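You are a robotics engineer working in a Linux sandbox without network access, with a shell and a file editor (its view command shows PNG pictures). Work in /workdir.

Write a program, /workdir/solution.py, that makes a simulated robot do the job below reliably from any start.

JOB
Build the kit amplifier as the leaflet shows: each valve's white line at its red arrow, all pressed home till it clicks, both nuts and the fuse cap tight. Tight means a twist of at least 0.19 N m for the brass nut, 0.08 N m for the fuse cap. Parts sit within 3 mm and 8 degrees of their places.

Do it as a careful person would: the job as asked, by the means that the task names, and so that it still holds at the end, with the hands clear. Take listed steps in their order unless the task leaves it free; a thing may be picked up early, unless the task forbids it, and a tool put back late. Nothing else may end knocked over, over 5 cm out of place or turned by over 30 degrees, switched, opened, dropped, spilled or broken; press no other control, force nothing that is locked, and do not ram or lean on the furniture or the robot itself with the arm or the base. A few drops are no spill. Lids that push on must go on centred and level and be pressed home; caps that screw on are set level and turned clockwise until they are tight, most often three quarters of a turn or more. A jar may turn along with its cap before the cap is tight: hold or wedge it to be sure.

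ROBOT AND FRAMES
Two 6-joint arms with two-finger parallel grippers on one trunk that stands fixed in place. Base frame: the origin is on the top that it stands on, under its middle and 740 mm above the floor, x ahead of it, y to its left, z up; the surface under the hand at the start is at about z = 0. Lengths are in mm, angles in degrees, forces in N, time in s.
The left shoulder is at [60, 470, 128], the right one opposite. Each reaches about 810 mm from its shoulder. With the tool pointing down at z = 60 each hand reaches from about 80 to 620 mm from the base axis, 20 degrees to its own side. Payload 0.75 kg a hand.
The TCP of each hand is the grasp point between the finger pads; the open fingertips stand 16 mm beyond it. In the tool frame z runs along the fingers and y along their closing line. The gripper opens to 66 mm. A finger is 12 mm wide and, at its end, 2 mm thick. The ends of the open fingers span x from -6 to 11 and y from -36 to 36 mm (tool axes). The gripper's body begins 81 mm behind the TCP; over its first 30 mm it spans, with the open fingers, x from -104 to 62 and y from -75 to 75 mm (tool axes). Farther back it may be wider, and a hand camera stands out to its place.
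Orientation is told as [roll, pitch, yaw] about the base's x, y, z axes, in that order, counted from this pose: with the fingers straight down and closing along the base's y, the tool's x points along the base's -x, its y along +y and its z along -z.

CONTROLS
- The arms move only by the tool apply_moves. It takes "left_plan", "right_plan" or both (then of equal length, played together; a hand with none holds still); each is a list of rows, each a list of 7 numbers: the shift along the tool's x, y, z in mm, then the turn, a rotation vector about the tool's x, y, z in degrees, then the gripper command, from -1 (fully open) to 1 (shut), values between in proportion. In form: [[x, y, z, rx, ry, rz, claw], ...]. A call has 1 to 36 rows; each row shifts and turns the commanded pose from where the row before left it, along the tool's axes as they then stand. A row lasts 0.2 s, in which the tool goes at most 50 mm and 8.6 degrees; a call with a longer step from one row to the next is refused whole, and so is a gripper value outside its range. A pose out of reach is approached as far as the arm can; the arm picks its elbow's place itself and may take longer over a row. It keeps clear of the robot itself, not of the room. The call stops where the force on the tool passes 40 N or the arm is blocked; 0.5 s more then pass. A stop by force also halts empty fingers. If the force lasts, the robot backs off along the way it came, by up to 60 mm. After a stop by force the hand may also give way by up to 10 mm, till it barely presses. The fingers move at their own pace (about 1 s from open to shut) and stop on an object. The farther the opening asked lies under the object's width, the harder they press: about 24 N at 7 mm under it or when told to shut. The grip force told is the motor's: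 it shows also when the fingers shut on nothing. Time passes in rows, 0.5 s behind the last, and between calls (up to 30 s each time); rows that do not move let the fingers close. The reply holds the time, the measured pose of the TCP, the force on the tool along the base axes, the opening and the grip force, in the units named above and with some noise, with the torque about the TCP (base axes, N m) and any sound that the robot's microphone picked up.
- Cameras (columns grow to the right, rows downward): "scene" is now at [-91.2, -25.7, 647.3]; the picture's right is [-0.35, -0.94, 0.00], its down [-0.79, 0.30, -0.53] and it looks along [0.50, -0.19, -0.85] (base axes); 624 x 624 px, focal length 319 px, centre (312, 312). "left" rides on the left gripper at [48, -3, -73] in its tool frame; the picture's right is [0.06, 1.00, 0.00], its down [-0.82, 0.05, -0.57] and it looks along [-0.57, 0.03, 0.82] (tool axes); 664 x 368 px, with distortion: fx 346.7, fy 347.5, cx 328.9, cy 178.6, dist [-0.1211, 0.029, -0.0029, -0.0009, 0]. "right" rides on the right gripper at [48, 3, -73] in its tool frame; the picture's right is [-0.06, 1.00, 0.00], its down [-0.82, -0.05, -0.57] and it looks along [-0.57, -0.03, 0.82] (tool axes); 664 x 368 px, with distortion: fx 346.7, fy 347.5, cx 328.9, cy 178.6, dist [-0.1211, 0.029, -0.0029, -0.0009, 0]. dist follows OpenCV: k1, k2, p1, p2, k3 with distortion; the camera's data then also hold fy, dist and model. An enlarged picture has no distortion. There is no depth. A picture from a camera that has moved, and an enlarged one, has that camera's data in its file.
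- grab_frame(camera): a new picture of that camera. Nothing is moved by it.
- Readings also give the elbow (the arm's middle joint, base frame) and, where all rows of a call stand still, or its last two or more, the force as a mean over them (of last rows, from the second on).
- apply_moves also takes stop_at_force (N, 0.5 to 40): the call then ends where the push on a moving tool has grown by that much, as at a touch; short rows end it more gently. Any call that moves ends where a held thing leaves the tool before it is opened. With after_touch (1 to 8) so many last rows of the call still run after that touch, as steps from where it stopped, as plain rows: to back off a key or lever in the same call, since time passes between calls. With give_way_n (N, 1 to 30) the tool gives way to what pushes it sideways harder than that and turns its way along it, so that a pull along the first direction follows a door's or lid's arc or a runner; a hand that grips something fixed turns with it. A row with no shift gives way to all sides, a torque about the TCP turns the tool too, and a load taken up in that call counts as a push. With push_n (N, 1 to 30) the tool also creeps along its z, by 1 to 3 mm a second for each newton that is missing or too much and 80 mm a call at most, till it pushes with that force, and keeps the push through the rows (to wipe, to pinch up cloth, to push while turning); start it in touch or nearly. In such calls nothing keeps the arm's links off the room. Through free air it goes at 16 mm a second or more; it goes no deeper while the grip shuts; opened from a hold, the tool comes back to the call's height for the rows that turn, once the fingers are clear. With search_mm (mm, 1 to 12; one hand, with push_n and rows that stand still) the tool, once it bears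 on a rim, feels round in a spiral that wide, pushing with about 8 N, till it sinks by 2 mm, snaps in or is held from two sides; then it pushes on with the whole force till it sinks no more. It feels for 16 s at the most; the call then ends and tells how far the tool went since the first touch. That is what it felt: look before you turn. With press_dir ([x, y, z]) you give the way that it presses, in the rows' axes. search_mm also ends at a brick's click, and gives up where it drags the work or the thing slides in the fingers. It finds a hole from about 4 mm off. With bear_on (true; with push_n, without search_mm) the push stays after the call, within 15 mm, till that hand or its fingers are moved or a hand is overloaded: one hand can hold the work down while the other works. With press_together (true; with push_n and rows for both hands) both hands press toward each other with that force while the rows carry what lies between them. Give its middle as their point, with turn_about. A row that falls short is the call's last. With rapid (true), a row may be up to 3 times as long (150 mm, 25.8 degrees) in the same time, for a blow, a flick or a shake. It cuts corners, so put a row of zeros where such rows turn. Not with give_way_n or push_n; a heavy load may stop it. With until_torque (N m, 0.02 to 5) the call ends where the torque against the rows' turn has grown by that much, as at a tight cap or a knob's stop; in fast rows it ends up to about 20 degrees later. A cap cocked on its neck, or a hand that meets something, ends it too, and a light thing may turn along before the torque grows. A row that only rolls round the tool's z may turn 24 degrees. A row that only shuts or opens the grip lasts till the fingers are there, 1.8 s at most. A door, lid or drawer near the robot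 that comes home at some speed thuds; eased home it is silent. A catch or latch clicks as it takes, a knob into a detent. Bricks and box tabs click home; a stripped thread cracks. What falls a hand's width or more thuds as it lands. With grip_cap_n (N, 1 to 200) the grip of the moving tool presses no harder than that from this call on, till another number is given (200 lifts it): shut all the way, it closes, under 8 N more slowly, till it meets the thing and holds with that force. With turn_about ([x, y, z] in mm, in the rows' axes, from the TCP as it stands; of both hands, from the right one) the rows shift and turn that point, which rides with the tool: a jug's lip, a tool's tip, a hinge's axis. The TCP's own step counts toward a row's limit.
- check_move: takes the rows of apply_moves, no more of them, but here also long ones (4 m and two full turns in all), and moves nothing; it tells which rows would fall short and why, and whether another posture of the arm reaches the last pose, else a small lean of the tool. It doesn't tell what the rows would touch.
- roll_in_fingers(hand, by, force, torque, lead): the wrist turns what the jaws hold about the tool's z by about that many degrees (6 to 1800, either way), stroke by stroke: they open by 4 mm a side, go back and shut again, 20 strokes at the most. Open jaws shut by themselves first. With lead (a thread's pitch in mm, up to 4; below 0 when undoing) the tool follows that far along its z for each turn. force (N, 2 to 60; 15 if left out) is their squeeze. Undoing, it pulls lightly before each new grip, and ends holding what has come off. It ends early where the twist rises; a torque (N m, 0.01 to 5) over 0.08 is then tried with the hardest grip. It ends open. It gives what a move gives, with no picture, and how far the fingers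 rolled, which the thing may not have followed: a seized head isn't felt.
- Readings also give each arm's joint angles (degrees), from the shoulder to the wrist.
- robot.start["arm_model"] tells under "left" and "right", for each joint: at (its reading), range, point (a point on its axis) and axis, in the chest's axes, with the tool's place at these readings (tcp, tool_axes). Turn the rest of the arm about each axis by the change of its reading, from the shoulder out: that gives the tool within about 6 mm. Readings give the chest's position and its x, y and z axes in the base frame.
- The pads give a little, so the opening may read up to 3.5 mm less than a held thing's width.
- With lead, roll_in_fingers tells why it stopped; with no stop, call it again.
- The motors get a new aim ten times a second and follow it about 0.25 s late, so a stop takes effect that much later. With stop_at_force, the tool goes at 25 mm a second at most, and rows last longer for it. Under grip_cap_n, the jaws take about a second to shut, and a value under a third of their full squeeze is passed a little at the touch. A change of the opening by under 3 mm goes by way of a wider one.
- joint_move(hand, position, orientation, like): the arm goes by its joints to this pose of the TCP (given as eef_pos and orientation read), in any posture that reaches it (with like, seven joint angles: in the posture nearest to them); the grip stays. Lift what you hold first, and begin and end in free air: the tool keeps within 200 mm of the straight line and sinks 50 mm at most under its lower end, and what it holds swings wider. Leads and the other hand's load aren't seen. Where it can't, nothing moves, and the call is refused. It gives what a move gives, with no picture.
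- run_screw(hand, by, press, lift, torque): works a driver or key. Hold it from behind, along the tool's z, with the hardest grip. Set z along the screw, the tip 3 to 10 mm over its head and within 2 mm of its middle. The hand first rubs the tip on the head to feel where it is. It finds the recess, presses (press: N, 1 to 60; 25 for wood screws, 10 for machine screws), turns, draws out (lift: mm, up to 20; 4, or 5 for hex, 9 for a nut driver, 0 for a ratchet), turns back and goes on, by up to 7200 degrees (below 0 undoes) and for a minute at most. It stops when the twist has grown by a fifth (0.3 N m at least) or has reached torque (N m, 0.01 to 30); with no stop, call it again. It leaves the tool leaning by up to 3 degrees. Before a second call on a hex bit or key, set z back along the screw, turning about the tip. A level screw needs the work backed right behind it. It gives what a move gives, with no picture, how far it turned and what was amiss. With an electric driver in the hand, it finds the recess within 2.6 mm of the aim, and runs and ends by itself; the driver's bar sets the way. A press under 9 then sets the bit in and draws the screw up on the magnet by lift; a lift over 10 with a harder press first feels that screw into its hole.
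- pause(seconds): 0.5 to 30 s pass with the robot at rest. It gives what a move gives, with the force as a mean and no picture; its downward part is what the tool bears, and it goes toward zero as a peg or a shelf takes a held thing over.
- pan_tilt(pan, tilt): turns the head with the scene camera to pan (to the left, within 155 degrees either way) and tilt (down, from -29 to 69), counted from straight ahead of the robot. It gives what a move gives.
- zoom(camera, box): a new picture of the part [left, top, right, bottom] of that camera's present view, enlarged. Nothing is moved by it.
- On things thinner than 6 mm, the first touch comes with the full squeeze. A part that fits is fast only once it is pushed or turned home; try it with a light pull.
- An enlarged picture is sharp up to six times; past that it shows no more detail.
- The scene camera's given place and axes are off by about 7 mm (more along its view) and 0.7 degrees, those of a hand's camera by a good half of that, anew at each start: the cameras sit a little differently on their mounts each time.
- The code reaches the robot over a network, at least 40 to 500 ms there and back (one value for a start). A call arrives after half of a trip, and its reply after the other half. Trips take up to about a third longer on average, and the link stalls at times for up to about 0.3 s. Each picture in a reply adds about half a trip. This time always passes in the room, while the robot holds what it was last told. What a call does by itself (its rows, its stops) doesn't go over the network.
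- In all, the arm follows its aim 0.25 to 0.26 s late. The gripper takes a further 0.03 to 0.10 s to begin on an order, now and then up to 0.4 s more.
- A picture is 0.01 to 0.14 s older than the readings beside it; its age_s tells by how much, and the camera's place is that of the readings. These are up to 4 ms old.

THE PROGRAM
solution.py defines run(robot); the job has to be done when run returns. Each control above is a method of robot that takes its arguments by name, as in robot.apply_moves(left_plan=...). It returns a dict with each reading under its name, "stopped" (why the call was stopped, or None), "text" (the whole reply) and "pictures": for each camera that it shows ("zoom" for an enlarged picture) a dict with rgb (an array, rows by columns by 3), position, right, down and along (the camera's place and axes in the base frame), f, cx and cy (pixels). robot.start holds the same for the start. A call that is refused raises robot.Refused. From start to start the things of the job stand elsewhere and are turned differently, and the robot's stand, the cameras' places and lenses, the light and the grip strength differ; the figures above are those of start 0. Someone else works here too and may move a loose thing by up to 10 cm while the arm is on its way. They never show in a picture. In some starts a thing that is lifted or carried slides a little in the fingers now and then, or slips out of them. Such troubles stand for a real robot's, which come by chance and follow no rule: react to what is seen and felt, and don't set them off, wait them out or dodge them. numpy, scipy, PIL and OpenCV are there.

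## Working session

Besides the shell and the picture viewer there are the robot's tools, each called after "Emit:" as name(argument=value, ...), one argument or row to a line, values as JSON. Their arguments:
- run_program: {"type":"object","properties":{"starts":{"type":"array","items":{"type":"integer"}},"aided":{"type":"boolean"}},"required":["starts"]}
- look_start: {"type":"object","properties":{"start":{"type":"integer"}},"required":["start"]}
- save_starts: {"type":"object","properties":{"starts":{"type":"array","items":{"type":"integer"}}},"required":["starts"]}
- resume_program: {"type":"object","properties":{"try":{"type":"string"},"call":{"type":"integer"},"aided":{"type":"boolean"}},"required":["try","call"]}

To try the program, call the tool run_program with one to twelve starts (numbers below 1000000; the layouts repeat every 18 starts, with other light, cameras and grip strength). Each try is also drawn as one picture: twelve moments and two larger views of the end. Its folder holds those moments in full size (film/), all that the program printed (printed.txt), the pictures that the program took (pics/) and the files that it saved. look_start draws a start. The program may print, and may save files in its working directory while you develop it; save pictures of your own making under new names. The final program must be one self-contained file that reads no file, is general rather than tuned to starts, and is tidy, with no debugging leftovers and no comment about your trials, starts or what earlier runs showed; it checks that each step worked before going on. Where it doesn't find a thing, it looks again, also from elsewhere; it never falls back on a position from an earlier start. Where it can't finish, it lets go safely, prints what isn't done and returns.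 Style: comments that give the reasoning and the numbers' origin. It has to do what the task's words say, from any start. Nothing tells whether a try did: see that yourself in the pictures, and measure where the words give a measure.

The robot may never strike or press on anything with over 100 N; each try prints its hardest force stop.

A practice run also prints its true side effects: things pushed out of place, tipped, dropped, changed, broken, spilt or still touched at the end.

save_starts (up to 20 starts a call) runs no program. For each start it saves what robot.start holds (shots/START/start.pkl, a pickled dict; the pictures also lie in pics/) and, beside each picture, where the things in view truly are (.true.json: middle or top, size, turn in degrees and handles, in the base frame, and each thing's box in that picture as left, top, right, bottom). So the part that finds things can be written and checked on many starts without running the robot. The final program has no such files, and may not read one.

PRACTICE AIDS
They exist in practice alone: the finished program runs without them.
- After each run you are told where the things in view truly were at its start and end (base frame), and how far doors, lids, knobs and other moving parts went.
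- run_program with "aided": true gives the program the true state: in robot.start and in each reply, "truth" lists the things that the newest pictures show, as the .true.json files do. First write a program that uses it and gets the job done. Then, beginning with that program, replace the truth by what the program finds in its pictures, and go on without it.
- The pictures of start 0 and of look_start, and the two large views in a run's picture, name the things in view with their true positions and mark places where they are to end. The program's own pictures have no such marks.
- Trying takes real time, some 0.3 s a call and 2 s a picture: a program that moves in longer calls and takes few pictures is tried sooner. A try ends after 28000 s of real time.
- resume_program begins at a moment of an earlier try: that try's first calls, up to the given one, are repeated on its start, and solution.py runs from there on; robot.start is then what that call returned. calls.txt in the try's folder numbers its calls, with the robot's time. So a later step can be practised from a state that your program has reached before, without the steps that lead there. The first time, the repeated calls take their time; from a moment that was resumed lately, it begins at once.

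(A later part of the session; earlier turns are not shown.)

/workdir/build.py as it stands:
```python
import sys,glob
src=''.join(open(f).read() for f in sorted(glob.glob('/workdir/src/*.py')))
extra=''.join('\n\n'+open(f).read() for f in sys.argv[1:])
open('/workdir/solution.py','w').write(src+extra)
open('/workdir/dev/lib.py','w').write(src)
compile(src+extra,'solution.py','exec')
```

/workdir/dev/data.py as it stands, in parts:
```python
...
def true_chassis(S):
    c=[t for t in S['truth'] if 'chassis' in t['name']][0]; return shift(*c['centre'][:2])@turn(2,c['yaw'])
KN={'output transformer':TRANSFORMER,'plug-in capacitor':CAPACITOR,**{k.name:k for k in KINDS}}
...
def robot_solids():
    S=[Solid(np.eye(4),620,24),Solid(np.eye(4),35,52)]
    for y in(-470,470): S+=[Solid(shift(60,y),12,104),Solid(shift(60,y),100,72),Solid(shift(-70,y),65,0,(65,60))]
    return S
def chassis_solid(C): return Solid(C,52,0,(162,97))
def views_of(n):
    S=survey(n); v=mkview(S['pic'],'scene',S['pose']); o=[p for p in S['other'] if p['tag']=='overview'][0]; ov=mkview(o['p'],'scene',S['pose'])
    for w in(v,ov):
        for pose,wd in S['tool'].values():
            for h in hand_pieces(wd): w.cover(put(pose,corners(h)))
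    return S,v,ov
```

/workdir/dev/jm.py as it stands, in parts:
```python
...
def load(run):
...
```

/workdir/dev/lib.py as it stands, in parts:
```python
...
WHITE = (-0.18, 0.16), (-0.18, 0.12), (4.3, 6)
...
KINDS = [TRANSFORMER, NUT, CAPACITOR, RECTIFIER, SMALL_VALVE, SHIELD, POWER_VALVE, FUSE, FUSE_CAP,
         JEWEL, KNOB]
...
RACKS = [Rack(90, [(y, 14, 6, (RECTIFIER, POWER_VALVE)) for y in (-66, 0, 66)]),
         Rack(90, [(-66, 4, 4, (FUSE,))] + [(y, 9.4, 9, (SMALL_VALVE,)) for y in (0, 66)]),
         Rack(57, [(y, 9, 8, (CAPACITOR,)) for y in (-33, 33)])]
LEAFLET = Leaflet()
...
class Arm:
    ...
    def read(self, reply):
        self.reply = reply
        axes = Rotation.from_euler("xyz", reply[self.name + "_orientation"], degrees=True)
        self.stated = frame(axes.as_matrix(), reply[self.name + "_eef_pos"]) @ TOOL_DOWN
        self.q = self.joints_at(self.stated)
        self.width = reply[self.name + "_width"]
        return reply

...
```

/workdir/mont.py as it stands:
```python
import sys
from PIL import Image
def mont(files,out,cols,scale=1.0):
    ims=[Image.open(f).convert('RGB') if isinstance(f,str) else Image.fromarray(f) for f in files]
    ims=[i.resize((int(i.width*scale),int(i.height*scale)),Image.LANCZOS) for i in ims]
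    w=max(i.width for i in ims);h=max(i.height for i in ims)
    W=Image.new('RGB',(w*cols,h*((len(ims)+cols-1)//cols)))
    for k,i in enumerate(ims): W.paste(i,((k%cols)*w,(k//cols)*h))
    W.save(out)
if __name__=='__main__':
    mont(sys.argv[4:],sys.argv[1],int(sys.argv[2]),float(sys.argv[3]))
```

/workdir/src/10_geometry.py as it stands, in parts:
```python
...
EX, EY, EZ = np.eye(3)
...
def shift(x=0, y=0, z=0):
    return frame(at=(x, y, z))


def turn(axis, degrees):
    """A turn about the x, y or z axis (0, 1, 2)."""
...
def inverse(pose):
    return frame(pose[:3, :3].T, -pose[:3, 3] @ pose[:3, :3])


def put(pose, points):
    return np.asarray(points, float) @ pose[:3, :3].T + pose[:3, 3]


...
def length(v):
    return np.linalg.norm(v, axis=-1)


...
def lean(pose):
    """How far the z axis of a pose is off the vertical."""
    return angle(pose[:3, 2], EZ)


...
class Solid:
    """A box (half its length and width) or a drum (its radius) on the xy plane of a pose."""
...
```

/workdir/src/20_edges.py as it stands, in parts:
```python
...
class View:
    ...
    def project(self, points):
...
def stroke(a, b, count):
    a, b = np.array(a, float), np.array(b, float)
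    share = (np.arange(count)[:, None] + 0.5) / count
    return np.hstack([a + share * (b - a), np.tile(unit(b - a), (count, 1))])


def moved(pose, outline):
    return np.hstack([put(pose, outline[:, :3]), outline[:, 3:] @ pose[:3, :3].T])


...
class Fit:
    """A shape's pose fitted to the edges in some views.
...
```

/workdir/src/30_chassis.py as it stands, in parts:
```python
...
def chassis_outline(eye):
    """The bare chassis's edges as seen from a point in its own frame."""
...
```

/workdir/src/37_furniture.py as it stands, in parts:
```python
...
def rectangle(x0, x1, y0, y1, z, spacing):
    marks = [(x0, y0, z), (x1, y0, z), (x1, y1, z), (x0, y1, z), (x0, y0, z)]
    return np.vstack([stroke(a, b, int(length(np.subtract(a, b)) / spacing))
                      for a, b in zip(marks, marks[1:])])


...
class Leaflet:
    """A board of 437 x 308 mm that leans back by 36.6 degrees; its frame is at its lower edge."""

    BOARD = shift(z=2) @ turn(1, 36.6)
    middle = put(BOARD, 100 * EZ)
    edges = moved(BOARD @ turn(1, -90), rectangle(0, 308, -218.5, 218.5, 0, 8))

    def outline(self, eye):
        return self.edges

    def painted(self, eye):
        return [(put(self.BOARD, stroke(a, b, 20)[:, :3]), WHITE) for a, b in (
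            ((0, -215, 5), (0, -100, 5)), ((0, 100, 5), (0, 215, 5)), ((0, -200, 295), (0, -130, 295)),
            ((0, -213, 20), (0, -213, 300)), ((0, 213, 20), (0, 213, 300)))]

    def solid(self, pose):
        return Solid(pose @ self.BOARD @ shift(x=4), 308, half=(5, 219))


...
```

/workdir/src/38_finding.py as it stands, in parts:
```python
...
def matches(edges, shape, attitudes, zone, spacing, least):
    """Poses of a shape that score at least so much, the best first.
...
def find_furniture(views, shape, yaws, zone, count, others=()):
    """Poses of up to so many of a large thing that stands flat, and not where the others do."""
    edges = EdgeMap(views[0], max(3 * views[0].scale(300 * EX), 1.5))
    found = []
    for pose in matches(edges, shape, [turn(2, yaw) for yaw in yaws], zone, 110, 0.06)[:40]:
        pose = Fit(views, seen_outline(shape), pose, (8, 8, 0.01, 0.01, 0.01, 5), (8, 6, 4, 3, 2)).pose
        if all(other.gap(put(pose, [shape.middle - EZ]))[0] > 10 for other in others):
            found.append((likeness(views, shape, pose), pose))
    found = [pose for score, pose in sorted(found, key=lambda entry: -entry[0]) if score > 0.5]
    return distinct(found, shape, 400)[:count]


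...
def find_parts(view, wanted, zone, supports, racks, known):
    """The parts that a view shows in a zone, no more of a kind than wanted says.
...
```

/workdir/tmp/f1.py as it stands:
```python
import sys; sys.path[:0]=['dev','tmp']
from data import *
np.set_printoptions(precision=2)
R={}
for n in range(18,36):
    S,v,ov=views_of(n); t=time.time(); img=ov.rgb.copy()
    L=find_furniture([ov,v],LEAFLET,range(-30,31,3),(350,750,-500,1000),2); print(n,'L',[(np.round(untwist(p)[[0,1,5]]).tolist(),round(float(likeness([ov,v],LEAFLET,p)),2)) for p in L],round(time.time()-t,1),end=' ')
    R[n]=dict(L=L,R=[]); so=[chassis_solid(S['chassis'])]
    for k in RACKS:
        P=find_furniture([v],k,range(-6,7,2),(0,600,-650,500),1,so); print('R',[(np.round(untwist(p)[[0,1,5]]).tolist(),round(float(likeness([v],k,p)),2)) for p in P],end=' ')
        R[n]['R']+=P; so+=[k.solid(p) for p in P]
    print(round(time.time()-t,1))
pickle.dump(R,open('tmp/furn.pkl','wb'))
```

View /workdir/tmp/a.png

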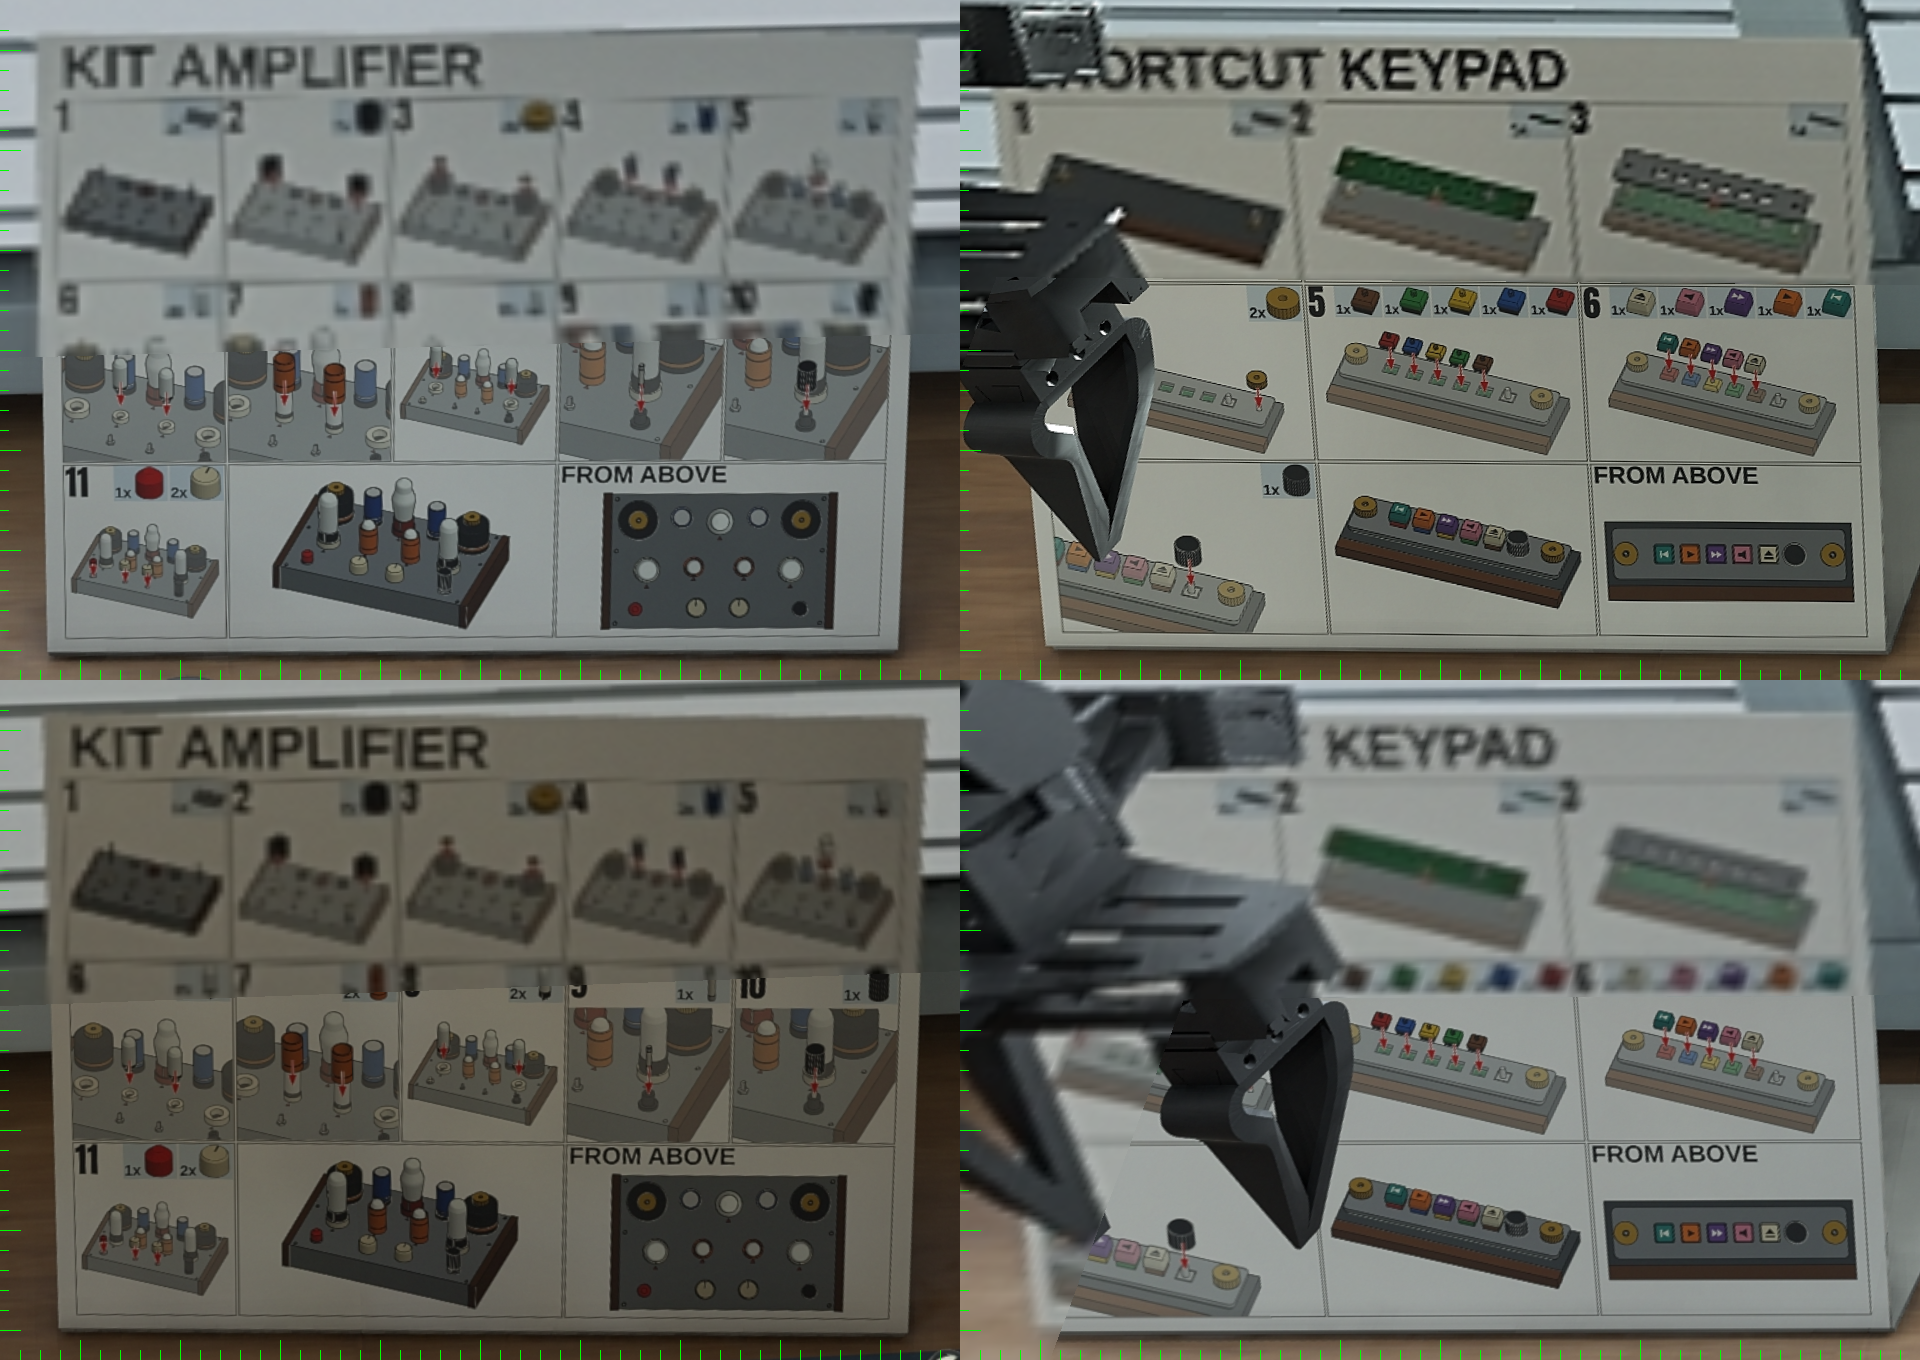

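```bash
cd /workdir && cat > tmp/l2.py <<'E'
import sys; sys.path[:0]=['dev','tmp']
from data import *
from scipy.optimize import least_squares
D=[]
def rectp(p,y,z): return put(p@LEAFLET.BOARD,np.stack([0*y,y,z],-1))
for n,g,px in((19,(525,-127,-2),[(47,653),(898,649),(39,36),(918,38)]),(18,(489,517,1),[(1047-960,647),(1886-960,650),None,(1859-960,39)]),(30,(502,-50,-4),[(59,649),(908,652),(46,37),(924,38)]),(19,(495,621,0),[None,(1891-960,649),None,(1853-960,34)])):
    S,v,ov=views_of(n); C=S['chassis']; f=Fit([v],lambda v,p: chassis_outline(put(inverse(p),v.eye)),C,(3,3,6,.3,.3,1),(4,3,2,2)); p=shift(*g[:2])@turn(2,g[2])
    U=[None if q is None else ov.project(rectp(p,np.array(240-q[0]/2),np.array(325-q[1]/2))) for q in px]; ov.pose=C@inverse(f.pose)@ov.pose; D.append((ov,g,U))
def res(x,fix):
    W,H,L,z0=x[:4]; r=[(z0-3)/2]+([W-420,H-297] if fix else [])
    for i,(ov,g,U) in enumerate(D):
        a=x[4+3*i:7+3*i]; P=put(shift(a[0],a[1],z0)@turn(2,a[2])@turn(1,L),[(0,W/2,0),(0,-W/2,0),(0,W/2,H),(0,-W/2,H)])
        for q,u in zip(ov.project(P),U):
            if u is not None: r+=list(q-u)
    return r
for fix in(0,1):
    r=least_squares(res,np.r_[420,297,30,3,np.ravel([d[1] for d in D])],args=(fix,)); print(r.x,np.std(r.fun))
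E
python3 tmp/l2.py
```

```text
[ 418.2  300.2   29.7    3.   521.1 -122.3   -1.8  487.   499.4    0.8  499.4  -52.2   -4.   491.9  601.5    0.7] 0.30740265944788675
[ 419.6  298.1   29.6    3.9  522.2 -122.4   -1.8  487.2  499.4    0.9  500.4  -52.3   -4.   492.1  602.     0.8] 0.4876369166729505
```

```bash
cd /workdir && python3 - <<'E'
s=open('src/37_furniture.py').read()
a=s.index('    """A board of 437'); b=s.index('RACKS = ')
s=s[:a]+'''    """An A3 board with three printed rows that leans back by 30 degrees from its lower edge."""

    BOARD = shift(z=4) @ turn(1, 30)
    middle = put(BOARD, 100 * EZ)
    edges = moved(BOARD @ turn(1, -90), np.vstack(
        [rectangle(0, 298, -210, 210, 0, 6), rectangle(8, 266, -202, 202, 0, 12)]
        + [stroke((x, -200, 0), (x, 200, 0), 25) for x in (92, 179)]))

    def outline(self, eye):
        return self.edges

    def painted(self, eye):
        margins = [((0, y, 10), (0, y, 290)) for y in (-206, 206)] + [((0, -200, 4), (0, -50, 4)),
                   ((0, 50, 4), (0, 200, 4)), ((0, -200, 285), (0, -120, 285))]
        return [(put(self.BOARD, stroke(*ends, 20)[:, :3]), WHITE) for ends in margins]

    def solid(self, pose):
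        return Solid(pose @ self.BOARD @ shift(x=4), 300, half=(5, 211))


'''+s[b:]
open('src/37_furniture.py','w').write(s)
s=open('src/38_finding.py').read()
s=s.replace('''    for pose in matches(edges, shape, [turn(2, yaw) for yaw in yaws], zone, 110, 0.06)[:40]:
        pose = Fit(''','''    for pose in matches(edges, shape, [turn(2, yaw) for yaw in yaws], zone, 110, 0.06)[:40 * count]:
        pose = Fit(''')
open('src/38_finding.py','w').write(s)
E
python3 build.py; sed -i 's/range(-30,31,3)/range(-24,25,2)/; s/(350,750,-500,1000)/(380,710,-500,930)/' tmp/f1.py; sed -i 's/^def views_of(n):/def views_of(n):\n    S=survey(n)\n    if "fixed" not in S:\n        v=mkview(S["pic"],"scene",S["pose"]); f=Fit([v],lambda v,p: chassis_outline(put(inverse(p),v.eye)),S["chassis"],(3,3,6,.3,.3,1),(4,3,2,2)); S["pose"]=S["chassis"]@inverse(f.pose)@S["pose"]; S["fixed"]=1; pickle.dump(S,open("\/workdir\/tmp\/sv%d.pkl"%n,"wb"))/' dev/data.py; python3 tmp/f1.py | cut -c1-90
```

```text
18 L [([487.0, 500.0, 1.0], 0.78), ([514.0, -314.0, -2.0], 0.66)] 5.5 R [([398.0, -506.0, 
19 L [([492.0, 603.0, 0.0], 0.81), ([521.0, -122.0, -2.0], 0.75)] 4.2 R [([398.0, -404.0, 
20 L [([498.0, 701.0, 2.0], 0.73), ([500.0, 64.0, 7.0], 0.66)] 5.5 R [([395.0, -308.0, -0.
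21 L [([496.0, 702.0, -0.0], 0.81), ([495.0, 47.0, -0.0], 0.69)] 4.8 R [([391.0, -305.0, -
22 L [([454.0, 707.0, 2.0], 0.74), ([461.0, 67.0, 0.0], 0.68)] 5.1 R [([350.0, -303.0, -0.
23 L [([518.0, -72.0, -2.0], 0.77), ([503.0, 694.0, 0.0], 0.77)] 5.0 R [([389.0, -311.0, -
24 L [([461.0, 647.0, -2.0], 0.68), ([478.0, -81.0, 3.0], 0.68)] 4.5 R [([349.0, -358.0, -
25 L [([494.0, 703.0, 0.0], 0.8), ([504.0, -3.0, 1.0], 0.67)] 4.7 R [([399.0, -304.0, 0.0]
26 L [([500.0, 700.0, -0.0], 0.8), ([481.0, -70.0, -1.0], 0.66)] 5.2 R [([398.0, -307.0, -
27 L [([495.0, 646.0, -0.0], 0.74), ([515.0, -105.0, -4.0], 0.66)] 5.9 R [([390.0, -358.0,
28 L [([434.0, 655.0, 1.0], 0.76), ([472.0, -159.0, 5.0], 0.68)] 4.6 R [([348.0, -352.0, 1
29 L [([501.0, 607.0, 2.0], 0.72), ([513.0, -25.0, 2.0], 0.7)] 5.6 R [([397.0, -404.0, -0.
30 L [([498.0, 595.0, -0.0], 0.8), ([505.0, -49.0, -5.0], 0.68)] 6.0 R [([399.0, -408.0, -
31 L [([499.0, 707.0, 0.0], 0.78), ([529.0, -2.0, 5.0], 0.66)] 5.1 R [([401.0, -302.0, 0.0
32 L [([488.0, 654.0, 1.0], 0.73), ([488.0, -28.0, 3.0], 0.69)] 4.4 R [([399.0, -351.0, 1.
33 L [([503.0, 696.0, -0.0], 0.77), ([525.0, 85.0, 2.0], 0.71)] 4.3 R [([397.0, -309.0, -1
34 L [([486.0, 704.0, 0.0], 0.81), ([505.0, 111.0, -6.0], 0.71)] 4.3 R [([395.0, -302.0, 0
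35 L [([494.0, 698.0, 0.0], 0.78), ([494.0, -29.0, -1.0], 0.68)] 4.3 R [([401.0, -306.0, 0
```

```bash
cd /workdir && python3 - <<'E'
s=open('src/38_finding.py').read()
s=s.replace('''    for pose in matches(edges, shape, [turn(2, yaw) for yaw in yaws], zone, 110, 0.06)[:40 * count]:
''','''    spacing = 150 - 1.1 * shape.middle[2]  # A tall thing's outline changes sooner with its place.
    for pose in matches(edges, shape, [turn(2, yaw) for yaw in yaws], zone, spacing, 0.06)[:25 * count]:
''')
open('src/38_finding.py','w').write(s)
E
python3 build.py; python3 tmp/f1.py | cut -c1-200; cat > tmp/f2.py <<'E'
import sys; sys.path[:0]=['dev','tmp']
from data import *
np.set_printoptions(precision=1)
F=pickle.load(open('tmp/furn.pkl','rb')); ims=[]; out={}
for n in map(int,sys.argv[1:]):
    S,v,ov=views_of(n); t0=time.time(); C=S['chassis']; T=C@inverse(true_chassis(S))
    racks=list(zip(RACKS,F[n]['R'])); sup=[k.solid(p) for k,p in racks]+[chassis_solid(C)]+[LEAFLET.solid(p) for p in F[n]['L']]+robot_solids()
    P=find_parts(v,{k:k.count for k in KINDS},(-60,640,-680,500),sup,racks,[]); out[n]=P
    tr=[t for t in S['truth'] if t['name'] in KN]; msg=[]; good=[]
    for p in P:
        c=[t for t in tr if KN[t['name']] is p.kind and length(put(T,t['centre'])-p.centre)<15]
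        if not c: msg.append('FALSE %s %s %.2f lean %.0f'%(p.kind.name,p.centre,p.score,lean(p.pose))); continue
        t=c[0]; tr.remove(t); e=p.centre-put(T,t['centre']); good.append(p.score)
        if length(e)>2 or t['tilt']>5 or lean(p.pose)>1 or p.score<.6: msg.append('%s e%s lean %.0f/%d %.2f'%(p.kind.name,e,lean(p.pose),t['tilt'],p.score))
    msg+=['MISS %s %s %d'%(t['name'],np.round(t['centre']),t['tilt']) for t in tr]
    print(n,len(P),'%.0fs'%(time.time()-t0),' | '.join(msg),flush=True)
    pickle.dump([(KINDS.index(p.kind),p.pose,p.score) for p in P],open('tmp/parts%d.pkl'%n,'wb'))
E
(python3 tmp/f2.py 18 19 20 21 22 23 24 25 26 > tmp/o1 2>&1 &  python3 tmp/f2.py 27 28 29 30 31 32 33 34 35 > tmp/o2 2>&1; wait); cat tmp/o1 tmp/o2
```

```text
18 L [([487.0, 500.0, 1.0], 0.78), ([509.0, -314.0, -0.0], 0.69)] 6.3 R [([398.0, -506.0, 1.0], 0.89)] R [([313.0, -507.0, 1.0], 0.91)] R [([303.0, 34.0, 1.0], 0.97)] 9.6
19 L [([492.0, 603.0, 0.0], 0.81), ([526.0, -120.0, -3.0], 0.68)] 5.6 R [([398.0, -404.0, 0.0], 0.79)] R [([313.0, -405.0, 0.0], 0.8)] R [([305.0, 135.0, 0.0], 0.99)] 9.7
20 L [([497.0, 700.0, -0.0], 0.78), ([499.0, 64.0, 7.0], 0.66)] 7.7 R [([395.0, -308.0, -0.0], 0.88)] R [] R [([306.0, 233.0, -0.0], 0.98)] 12.1
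21 L [([496.0, 702.0, -0.0], 0.81), ([493.0, 48.0, -1.0], 0.74)] 7.1 R [([391.0, -305.0, -0.0], 0.96)] R [([306.0, -305.0, -0.0], 0.83)] R [([304.0, 235.0, -0.0], 0.97)] 10.5
22 L [([456.0, 66.0, 1.0], 0.72), ([452.0, 713.0, -0.0], 0.68)] 6.0 R [([350.0, -303.0, -0.0], 0.83)] R [([264.0, -303.0, -0.0], 0.7)] R [([261.0, 237.0, -0.0], 0.98)] 9.3
23 L [([503.0, 694.0, -1.0], 0.79), ([524.0, -70.0, -4.0], 0.69)] 6.7 R [([389.0, -311.0, -1.0], 0.93)] R [([304.0, -310.0, -1.0], 0.92)] R [([307.0, 230.0, -1.0], 0.98)] 10.5
24 L [([458.0, 649.0, 1.0], 0.69), ([478.0, -81.0, 3.0], 0.68)] 7.4 R [([349.0, -358.0, -0.0], 0.93)] R [([264.0, -358.0, -0.0], 0.85)] R [([263.0, 182.0, -0.0], 0.98)] 10.8
25 L [([504.0, -4.0, 1.0], 0.68)] 6.1 R [([398.0, -304.0, 0.0], 0.78)] R [([313.0, -304.0, 0.0], 0.89)] R [([306.0, 236.0, 0.0], 0.98)] 9.2
26 L [([500.0, 700.0, -0.0], 0.8), ([481.0, -70.0, -1.0], 0.66)] 5.6 R [([398.0, -307.0, -0.0], 0.84)] R [([313.0, -307.0, -0.0], 0.85)] R [([310.0, 233.0, -0.0], 0.99)] 8.5
27 L [([515.0, -105.0, -4.0], 0.65)] 5.7 R [([390.0, -358.0, -0.0], 0.79)] R [([305.0, -357.0, -0.0], 0.71)] R [([303.0, 182.0, -0.0], 0.98)] 8.8
28 L [([434.0, 655.0, 1.0], 0.76), ([467.0, -161.0, 6.0], 0.69)] 5.2 R [([348.0, -352.0, 1.0], 0.83)] R [([263.0, -353.0, 1.0], 0.85)] R [([251.0, 186.0, 1.0], 0.98)] 8.5
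29 L [([499.0, 605.0, 2.0], 0.73), ([520.0, -22.0, 1.0], 0.64)] 6.5 R [([397.0, -404.0, -0.0], 0.72)] R [([312.0, -403.0, 0.0], 0.94)] R [([307.0, 137.0, 0.0], 0.98)] 10.7
30 L [([498.0, 595.0, -0.0], 0.8), ([499.0, -51.0, -4.0], 0.77)] 8.6 R [([399.0, -408.0, -0.0], 0.96)] R [([313.0, -408.0, -0.0], 0.83)] R [([309.0, 132.0, -0.0], 0.98)] 12.5
31 L [([499.0, 707.0, 0.0], 0.78), ([531.0, 2.0, 3.0], 0.67)] 6.1 R [([401.0, -302.0, 0.0], 0.96)] R [([481.0, 173.0, 0.0], 0.52)] R [([310.0, 238.0, 0.0], 0.98)] 9.5
32 L [([483.0, -30.0, 4.0], 0.72), ([492.0, 659.0, 2.0], 0.71)] 5.7 R [([399.0, -351.0, 1.0], 0.81)] R [([315.0, -352.0, 1.0], 0.7)] R [([304.0, 187.0, 1.0], 0.98)] 9.0
33 L [([503.0, 698.0, -0.0], 0.81), ([528.0, 79.0, 6.0], 0.65)] 6.7 R [([397.0, -309.0, -1.0], 0.83)] R [([312.0, -308.0, -0.0], 0.94)] R [([310.0, 232.0, -0.0], 0.96)] 10.1
34 L [([486.0, 704.0, 0.0], 0.81), ([501.0, 113.0, -8.0], 0.75)] 6.2 R [([395.0, -302.0, 0.0], 0.82)] R [([310.0, -303.0, 0.0], 0.94)] R [([301.0, 237.0, 0.0], 0.98)] 9.5
35 L [([494.0, 698.0, 0.0], 0.78), ([490.0, -32.0, 1.0], 0.71)] 6.1 R [([401.0, -306.0, 0.0], 0.95)] R [([316.0, -306.0, 0.0], 0.71)] R [([308.0, 234.0, 0.0], 0.98)] 9.9
Still running in the background as job /tmp/bash_jobs.1000/f732fe40dace (pid 3598).
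```

```bash
cd /workdir && cat tmp/o1 tmp/o2; free -m; ps aux | grep f2.py | head
```

```text
18 13 178s lamp lens e[ 1.2 -2.4 -0.5] lean 0/0 0.89 | FALSE fuse cap [ 319.7 -346.7   15. ] 0.78 lean 0 | power valve e[ 1.7 -1.8 -0.4] lean 0/0 0.68 | FALSE small valve [ 351.6 -505.5   32.2] 0.47 lean 66 | MISS output transformer [380.  12.  22.] 0 | MISS output transformer [463.  98.  22.] 0 | MISS brass nut [249.  -5.   7.] 0 | MISS plug-in capacitor [493. 181.  29.] 0 | MISS plug-in capacitor [156. -23.  29.] 0 | MISS small valve [ 358. -514.   19.] 63 | MISS fuse cap [ 207. -534.   15.] 0
19 15 274s transformer e[-2.   0.9  0.1] lean 0/0 0.84 | valve shield e[ 0.8  1.2 -0.1] lean 180/0 0.88 | FALSE pointer knob [536.  153.9  13.5] 0.87 lean 90 | fuse e[0.6 0.9 0.1] lean 0/0 0.59 | MISS output transformer [444.  17.  22.] 0 | MISS plug-in capacitor [518. 142.  29.] 0 | MISS rectifier valve [ 479. -404.   18.] 87 | MISS pointer knob [375. 102.  10.] 0
20 16 182s FALSE lamp lens [ 276.8 -511.6    8.5] 0.85 lean 0 | small valve e[ 5.4 -2.8 -8.4] lean 0/0 0.66 | FALSE pointer knob [ 334.  -293.7   13.1] 0.53 lean 91 | FALSE small valve [ 300.6 -278.2   28.5] 0.43 lean 0 | MISS fuse [ 310. -371.   20.] 0 | MISS rectifier valve [ 322. -277.   33.] 82 | MISS small valve [ 249. -389.   11.] 90 | MISS pointer knob [110. -19.  10.] 0
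21 17 110s FALSE lamp lens [ 309.2 -449.9    8.5] 0.88 lean 0 | small valve e[ 5.7 -3.8 -8.5] lean 0/0 0.71 | FALSE brass nut [ 357.3 -202.6   11.9] 0.58 lean 89 | FALSE pointer knob [219.1 474.2   9.3] 0.52 lean 0 | MISS brass nut [113.  34.   7.] 0 | MISS small valve [ 356. -199.   10.] 90 | MISS pointer knob [448. 117.  10.] 0
22 15 110s pointer knob e[ 2.3  1.6 -0.5] lean 0/0 0.91 | small valve e[ 4.7 -2.7 -8.4] lean 0/0 0.73 | small valve e[ 3.2 -3.8 -8.4] lean 0/0 0.71 | MISS brass nut [119.  55.   7.] 0 | MISS rectifier valve [ 440. -292.   18.] 87 | MISS valve shield [408.   9.  24.] 0
23 17 138s capacitor e[ 2.1 -1.1  0. ] lean 0/0 0.92 | pointer knob e[ 3.3 -0.2 -0.6] lean 0/0 0.91 | transformer e[ 2.2 -1.3  0. ] lean 0/0 0.89 | pointer knob e[ 2.8  1.1 -0.6] lean 0/0 0.89 | valve shield e[-3.7 -0.   0. ] lean 0/0 0.88 | transformer e[ 2.6 -0.2  0. ] lean 0/0 0.88 | capacitor e[ 2.2 -0.3  0. ] lean 0/0 0.87 | valve shield e[-1.8  1.3  0.1] lean 0/0 0.85 | brass nut e[ 2.6  2.2 -0.4] lean 0/0 0.77 | rectifier valve e[-3.5 -0.2  0. ] lean 0/0 0.70 | power valve e[-2.8 -1.6 -0.5] lean 0/0 0.66 | fuse e[-2.7  0.1  0. ] lean 0/0 0.60 | small valve e[-0.9 -0.6  0.3] lean 89/90 0.54 | FALSE small valve [ 340.3 -326.5   32. ] 0.47 lean 67 | MISS small valve [ 358. -329.   19.] 63 | MISS power valve [ 344. -177.   15.] 91
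27 17 244s FALSE fuse cap [ 324.1 -374.3   15. ] 0.74 lean 0 | small valve e[ 5.3 -4.1 -8.4] lean 0/0 0.69 | small valve e[ 5.1 -3.2 -8.4] lean 0/0 0.68 | valve shield e[-0.2  0.2  0.1] lean 179/0 0.85 | FALSE brass nut [ 501.6 -505.3   12. ] 0.64 lean 87 | fuse e[-0.6  0.7  0.1] lean 0/0 0.59 | power valve e[-0.1  0.1 -0.4] lean 0/0 0.56 | MISS brass nut [81. -3.  7.] 0 | MISS plug-in capacitor [460.  50.  29.] 0 | MISS fuse cap [ 197. -424.   15.] 0
28 17 80s FALSE fuse cap [ 278.9 -301.2   15. ] 0.77 lean 0 | small valve e[ 3.8 -3.5 -8.5] lean 0/0 0.74 | FALSE pointer knob [ 334.  -277.9   25.1] 0.59 lean 180 | MISS plug-in capacitor [509. 138.  29.] 0 | MISS fuse cap [ 178. -389.   15.] 0 | MISS pointer knob [395. 162.  10.] 0
29 16 138s lamp lens e[ 1.8 -1.  -0.6] lean 0/0 0.90 | brass nut e[-1.7 -1.1 -0.6] lean 0/0 0.86 | FALSE fuse cap [ 266.1 -342.2   15. ] 0.75 lean 0 | rectifier valve e[ 2.4  0.5 -0. ] lean 0/0 0.69 | power valve e[ 2.2  0.7 -0.5] lean 0/0 0.66 | FALSE small valve [ 343.1 -436.1   22.9] 0.58 lean 91 | MISS output transformer [409.  33.  22.] 0 | MISS small valve [ 253. -333.   29.] 0 | MISS small valve [ 349. -447.   10.] 90 | MISS fuse cap [ 135. -575.   15.] 0
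30 15 282s lamp lens e[ 0.1 -2.3 -0.5] lean 0/0 0.88 | transformer e[ 0.5 -2.7  0. ] lean 0/0 0.86 | pointer knob e[ 1.3 -2.  -0.7] lean 0/0 0.79 | FALSE fuse cap [ 435.6 -263.5   15. ] 0.74 lean 0 | brass nut e[ 1.2 -1.6 -0.5] lean 0/0 0.71 | small valve e[ 4.8 -7.  -8.5] lean 0/0 0.69 | pointer knob e[ 1.9 -0.4 -0.6] lean 0/0 0.64 | power valve e[ 0.9 -2.3  0.2] lean 90/91 0.63 | power valve e[ 0.2 -2.2 -0.6] lean 0/0 0.60 | FALSE transformer [ 479.8 -511.7   26.7] 0.49 lean 91 | MISS output transformer [406.  74.  22.] 0 | MISS plug-in capacitor [387. -31.  29.] 0 | MISS rectifier valve [ 483. -382.   18.] 87 | MISS valve shield [320.   9.  24.] 0 | MISS fuse cap [ 179. -445.   15.] 0
31 17 130s pointer knob e[ 0.5  1.9 -0.7] lean 0/0 0.90 | lamp lens e[ 2.3  0.1 -0.5] lean 0/0 0.87 | FALSE fuse cap [ 251.6 -325.3   15. ] 0.77 lean 0 | small valve e[ 6.3 -3.  -8.5] lean 0/0 0.66 | power valve e[ 1.4  1.4 -0.5] lean 0/0 0.66 | FALSE fuse [467.3 446.7   2.9] 0.54 lean 90 | FALSE transformer [ 319.7 -277.9   27. ] 0.45 lean 92 | MISS output transformer [445.  49.  22.] 0 | MISS fuse [ 310. -371.   20.] 0 | MISS plug-in capacitor [99. 13. 29.] 0 | MISS fuse cap [ 256. -397.   15.] 0
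32 17 40s FALSE lamp lens [ 506.5 -385.9    8.5] 0.88 lean 0 | small valve e[ 5.2 -4.  -8.5] lean 0/0 0.69 | small valve e[ 5.5 -3.4 -8.5] lean 0/0 0.68 | MISS brass nut [109. -19.   7.] 0
               total        used        free      shared  buff/cache   available
Mem:            3987         959        2935          13         316        3028
Swap:              0           0           0
agent     3628  0.0  0.0   4320  2664 ?        S    20:37   0:00 grep f2.py
```

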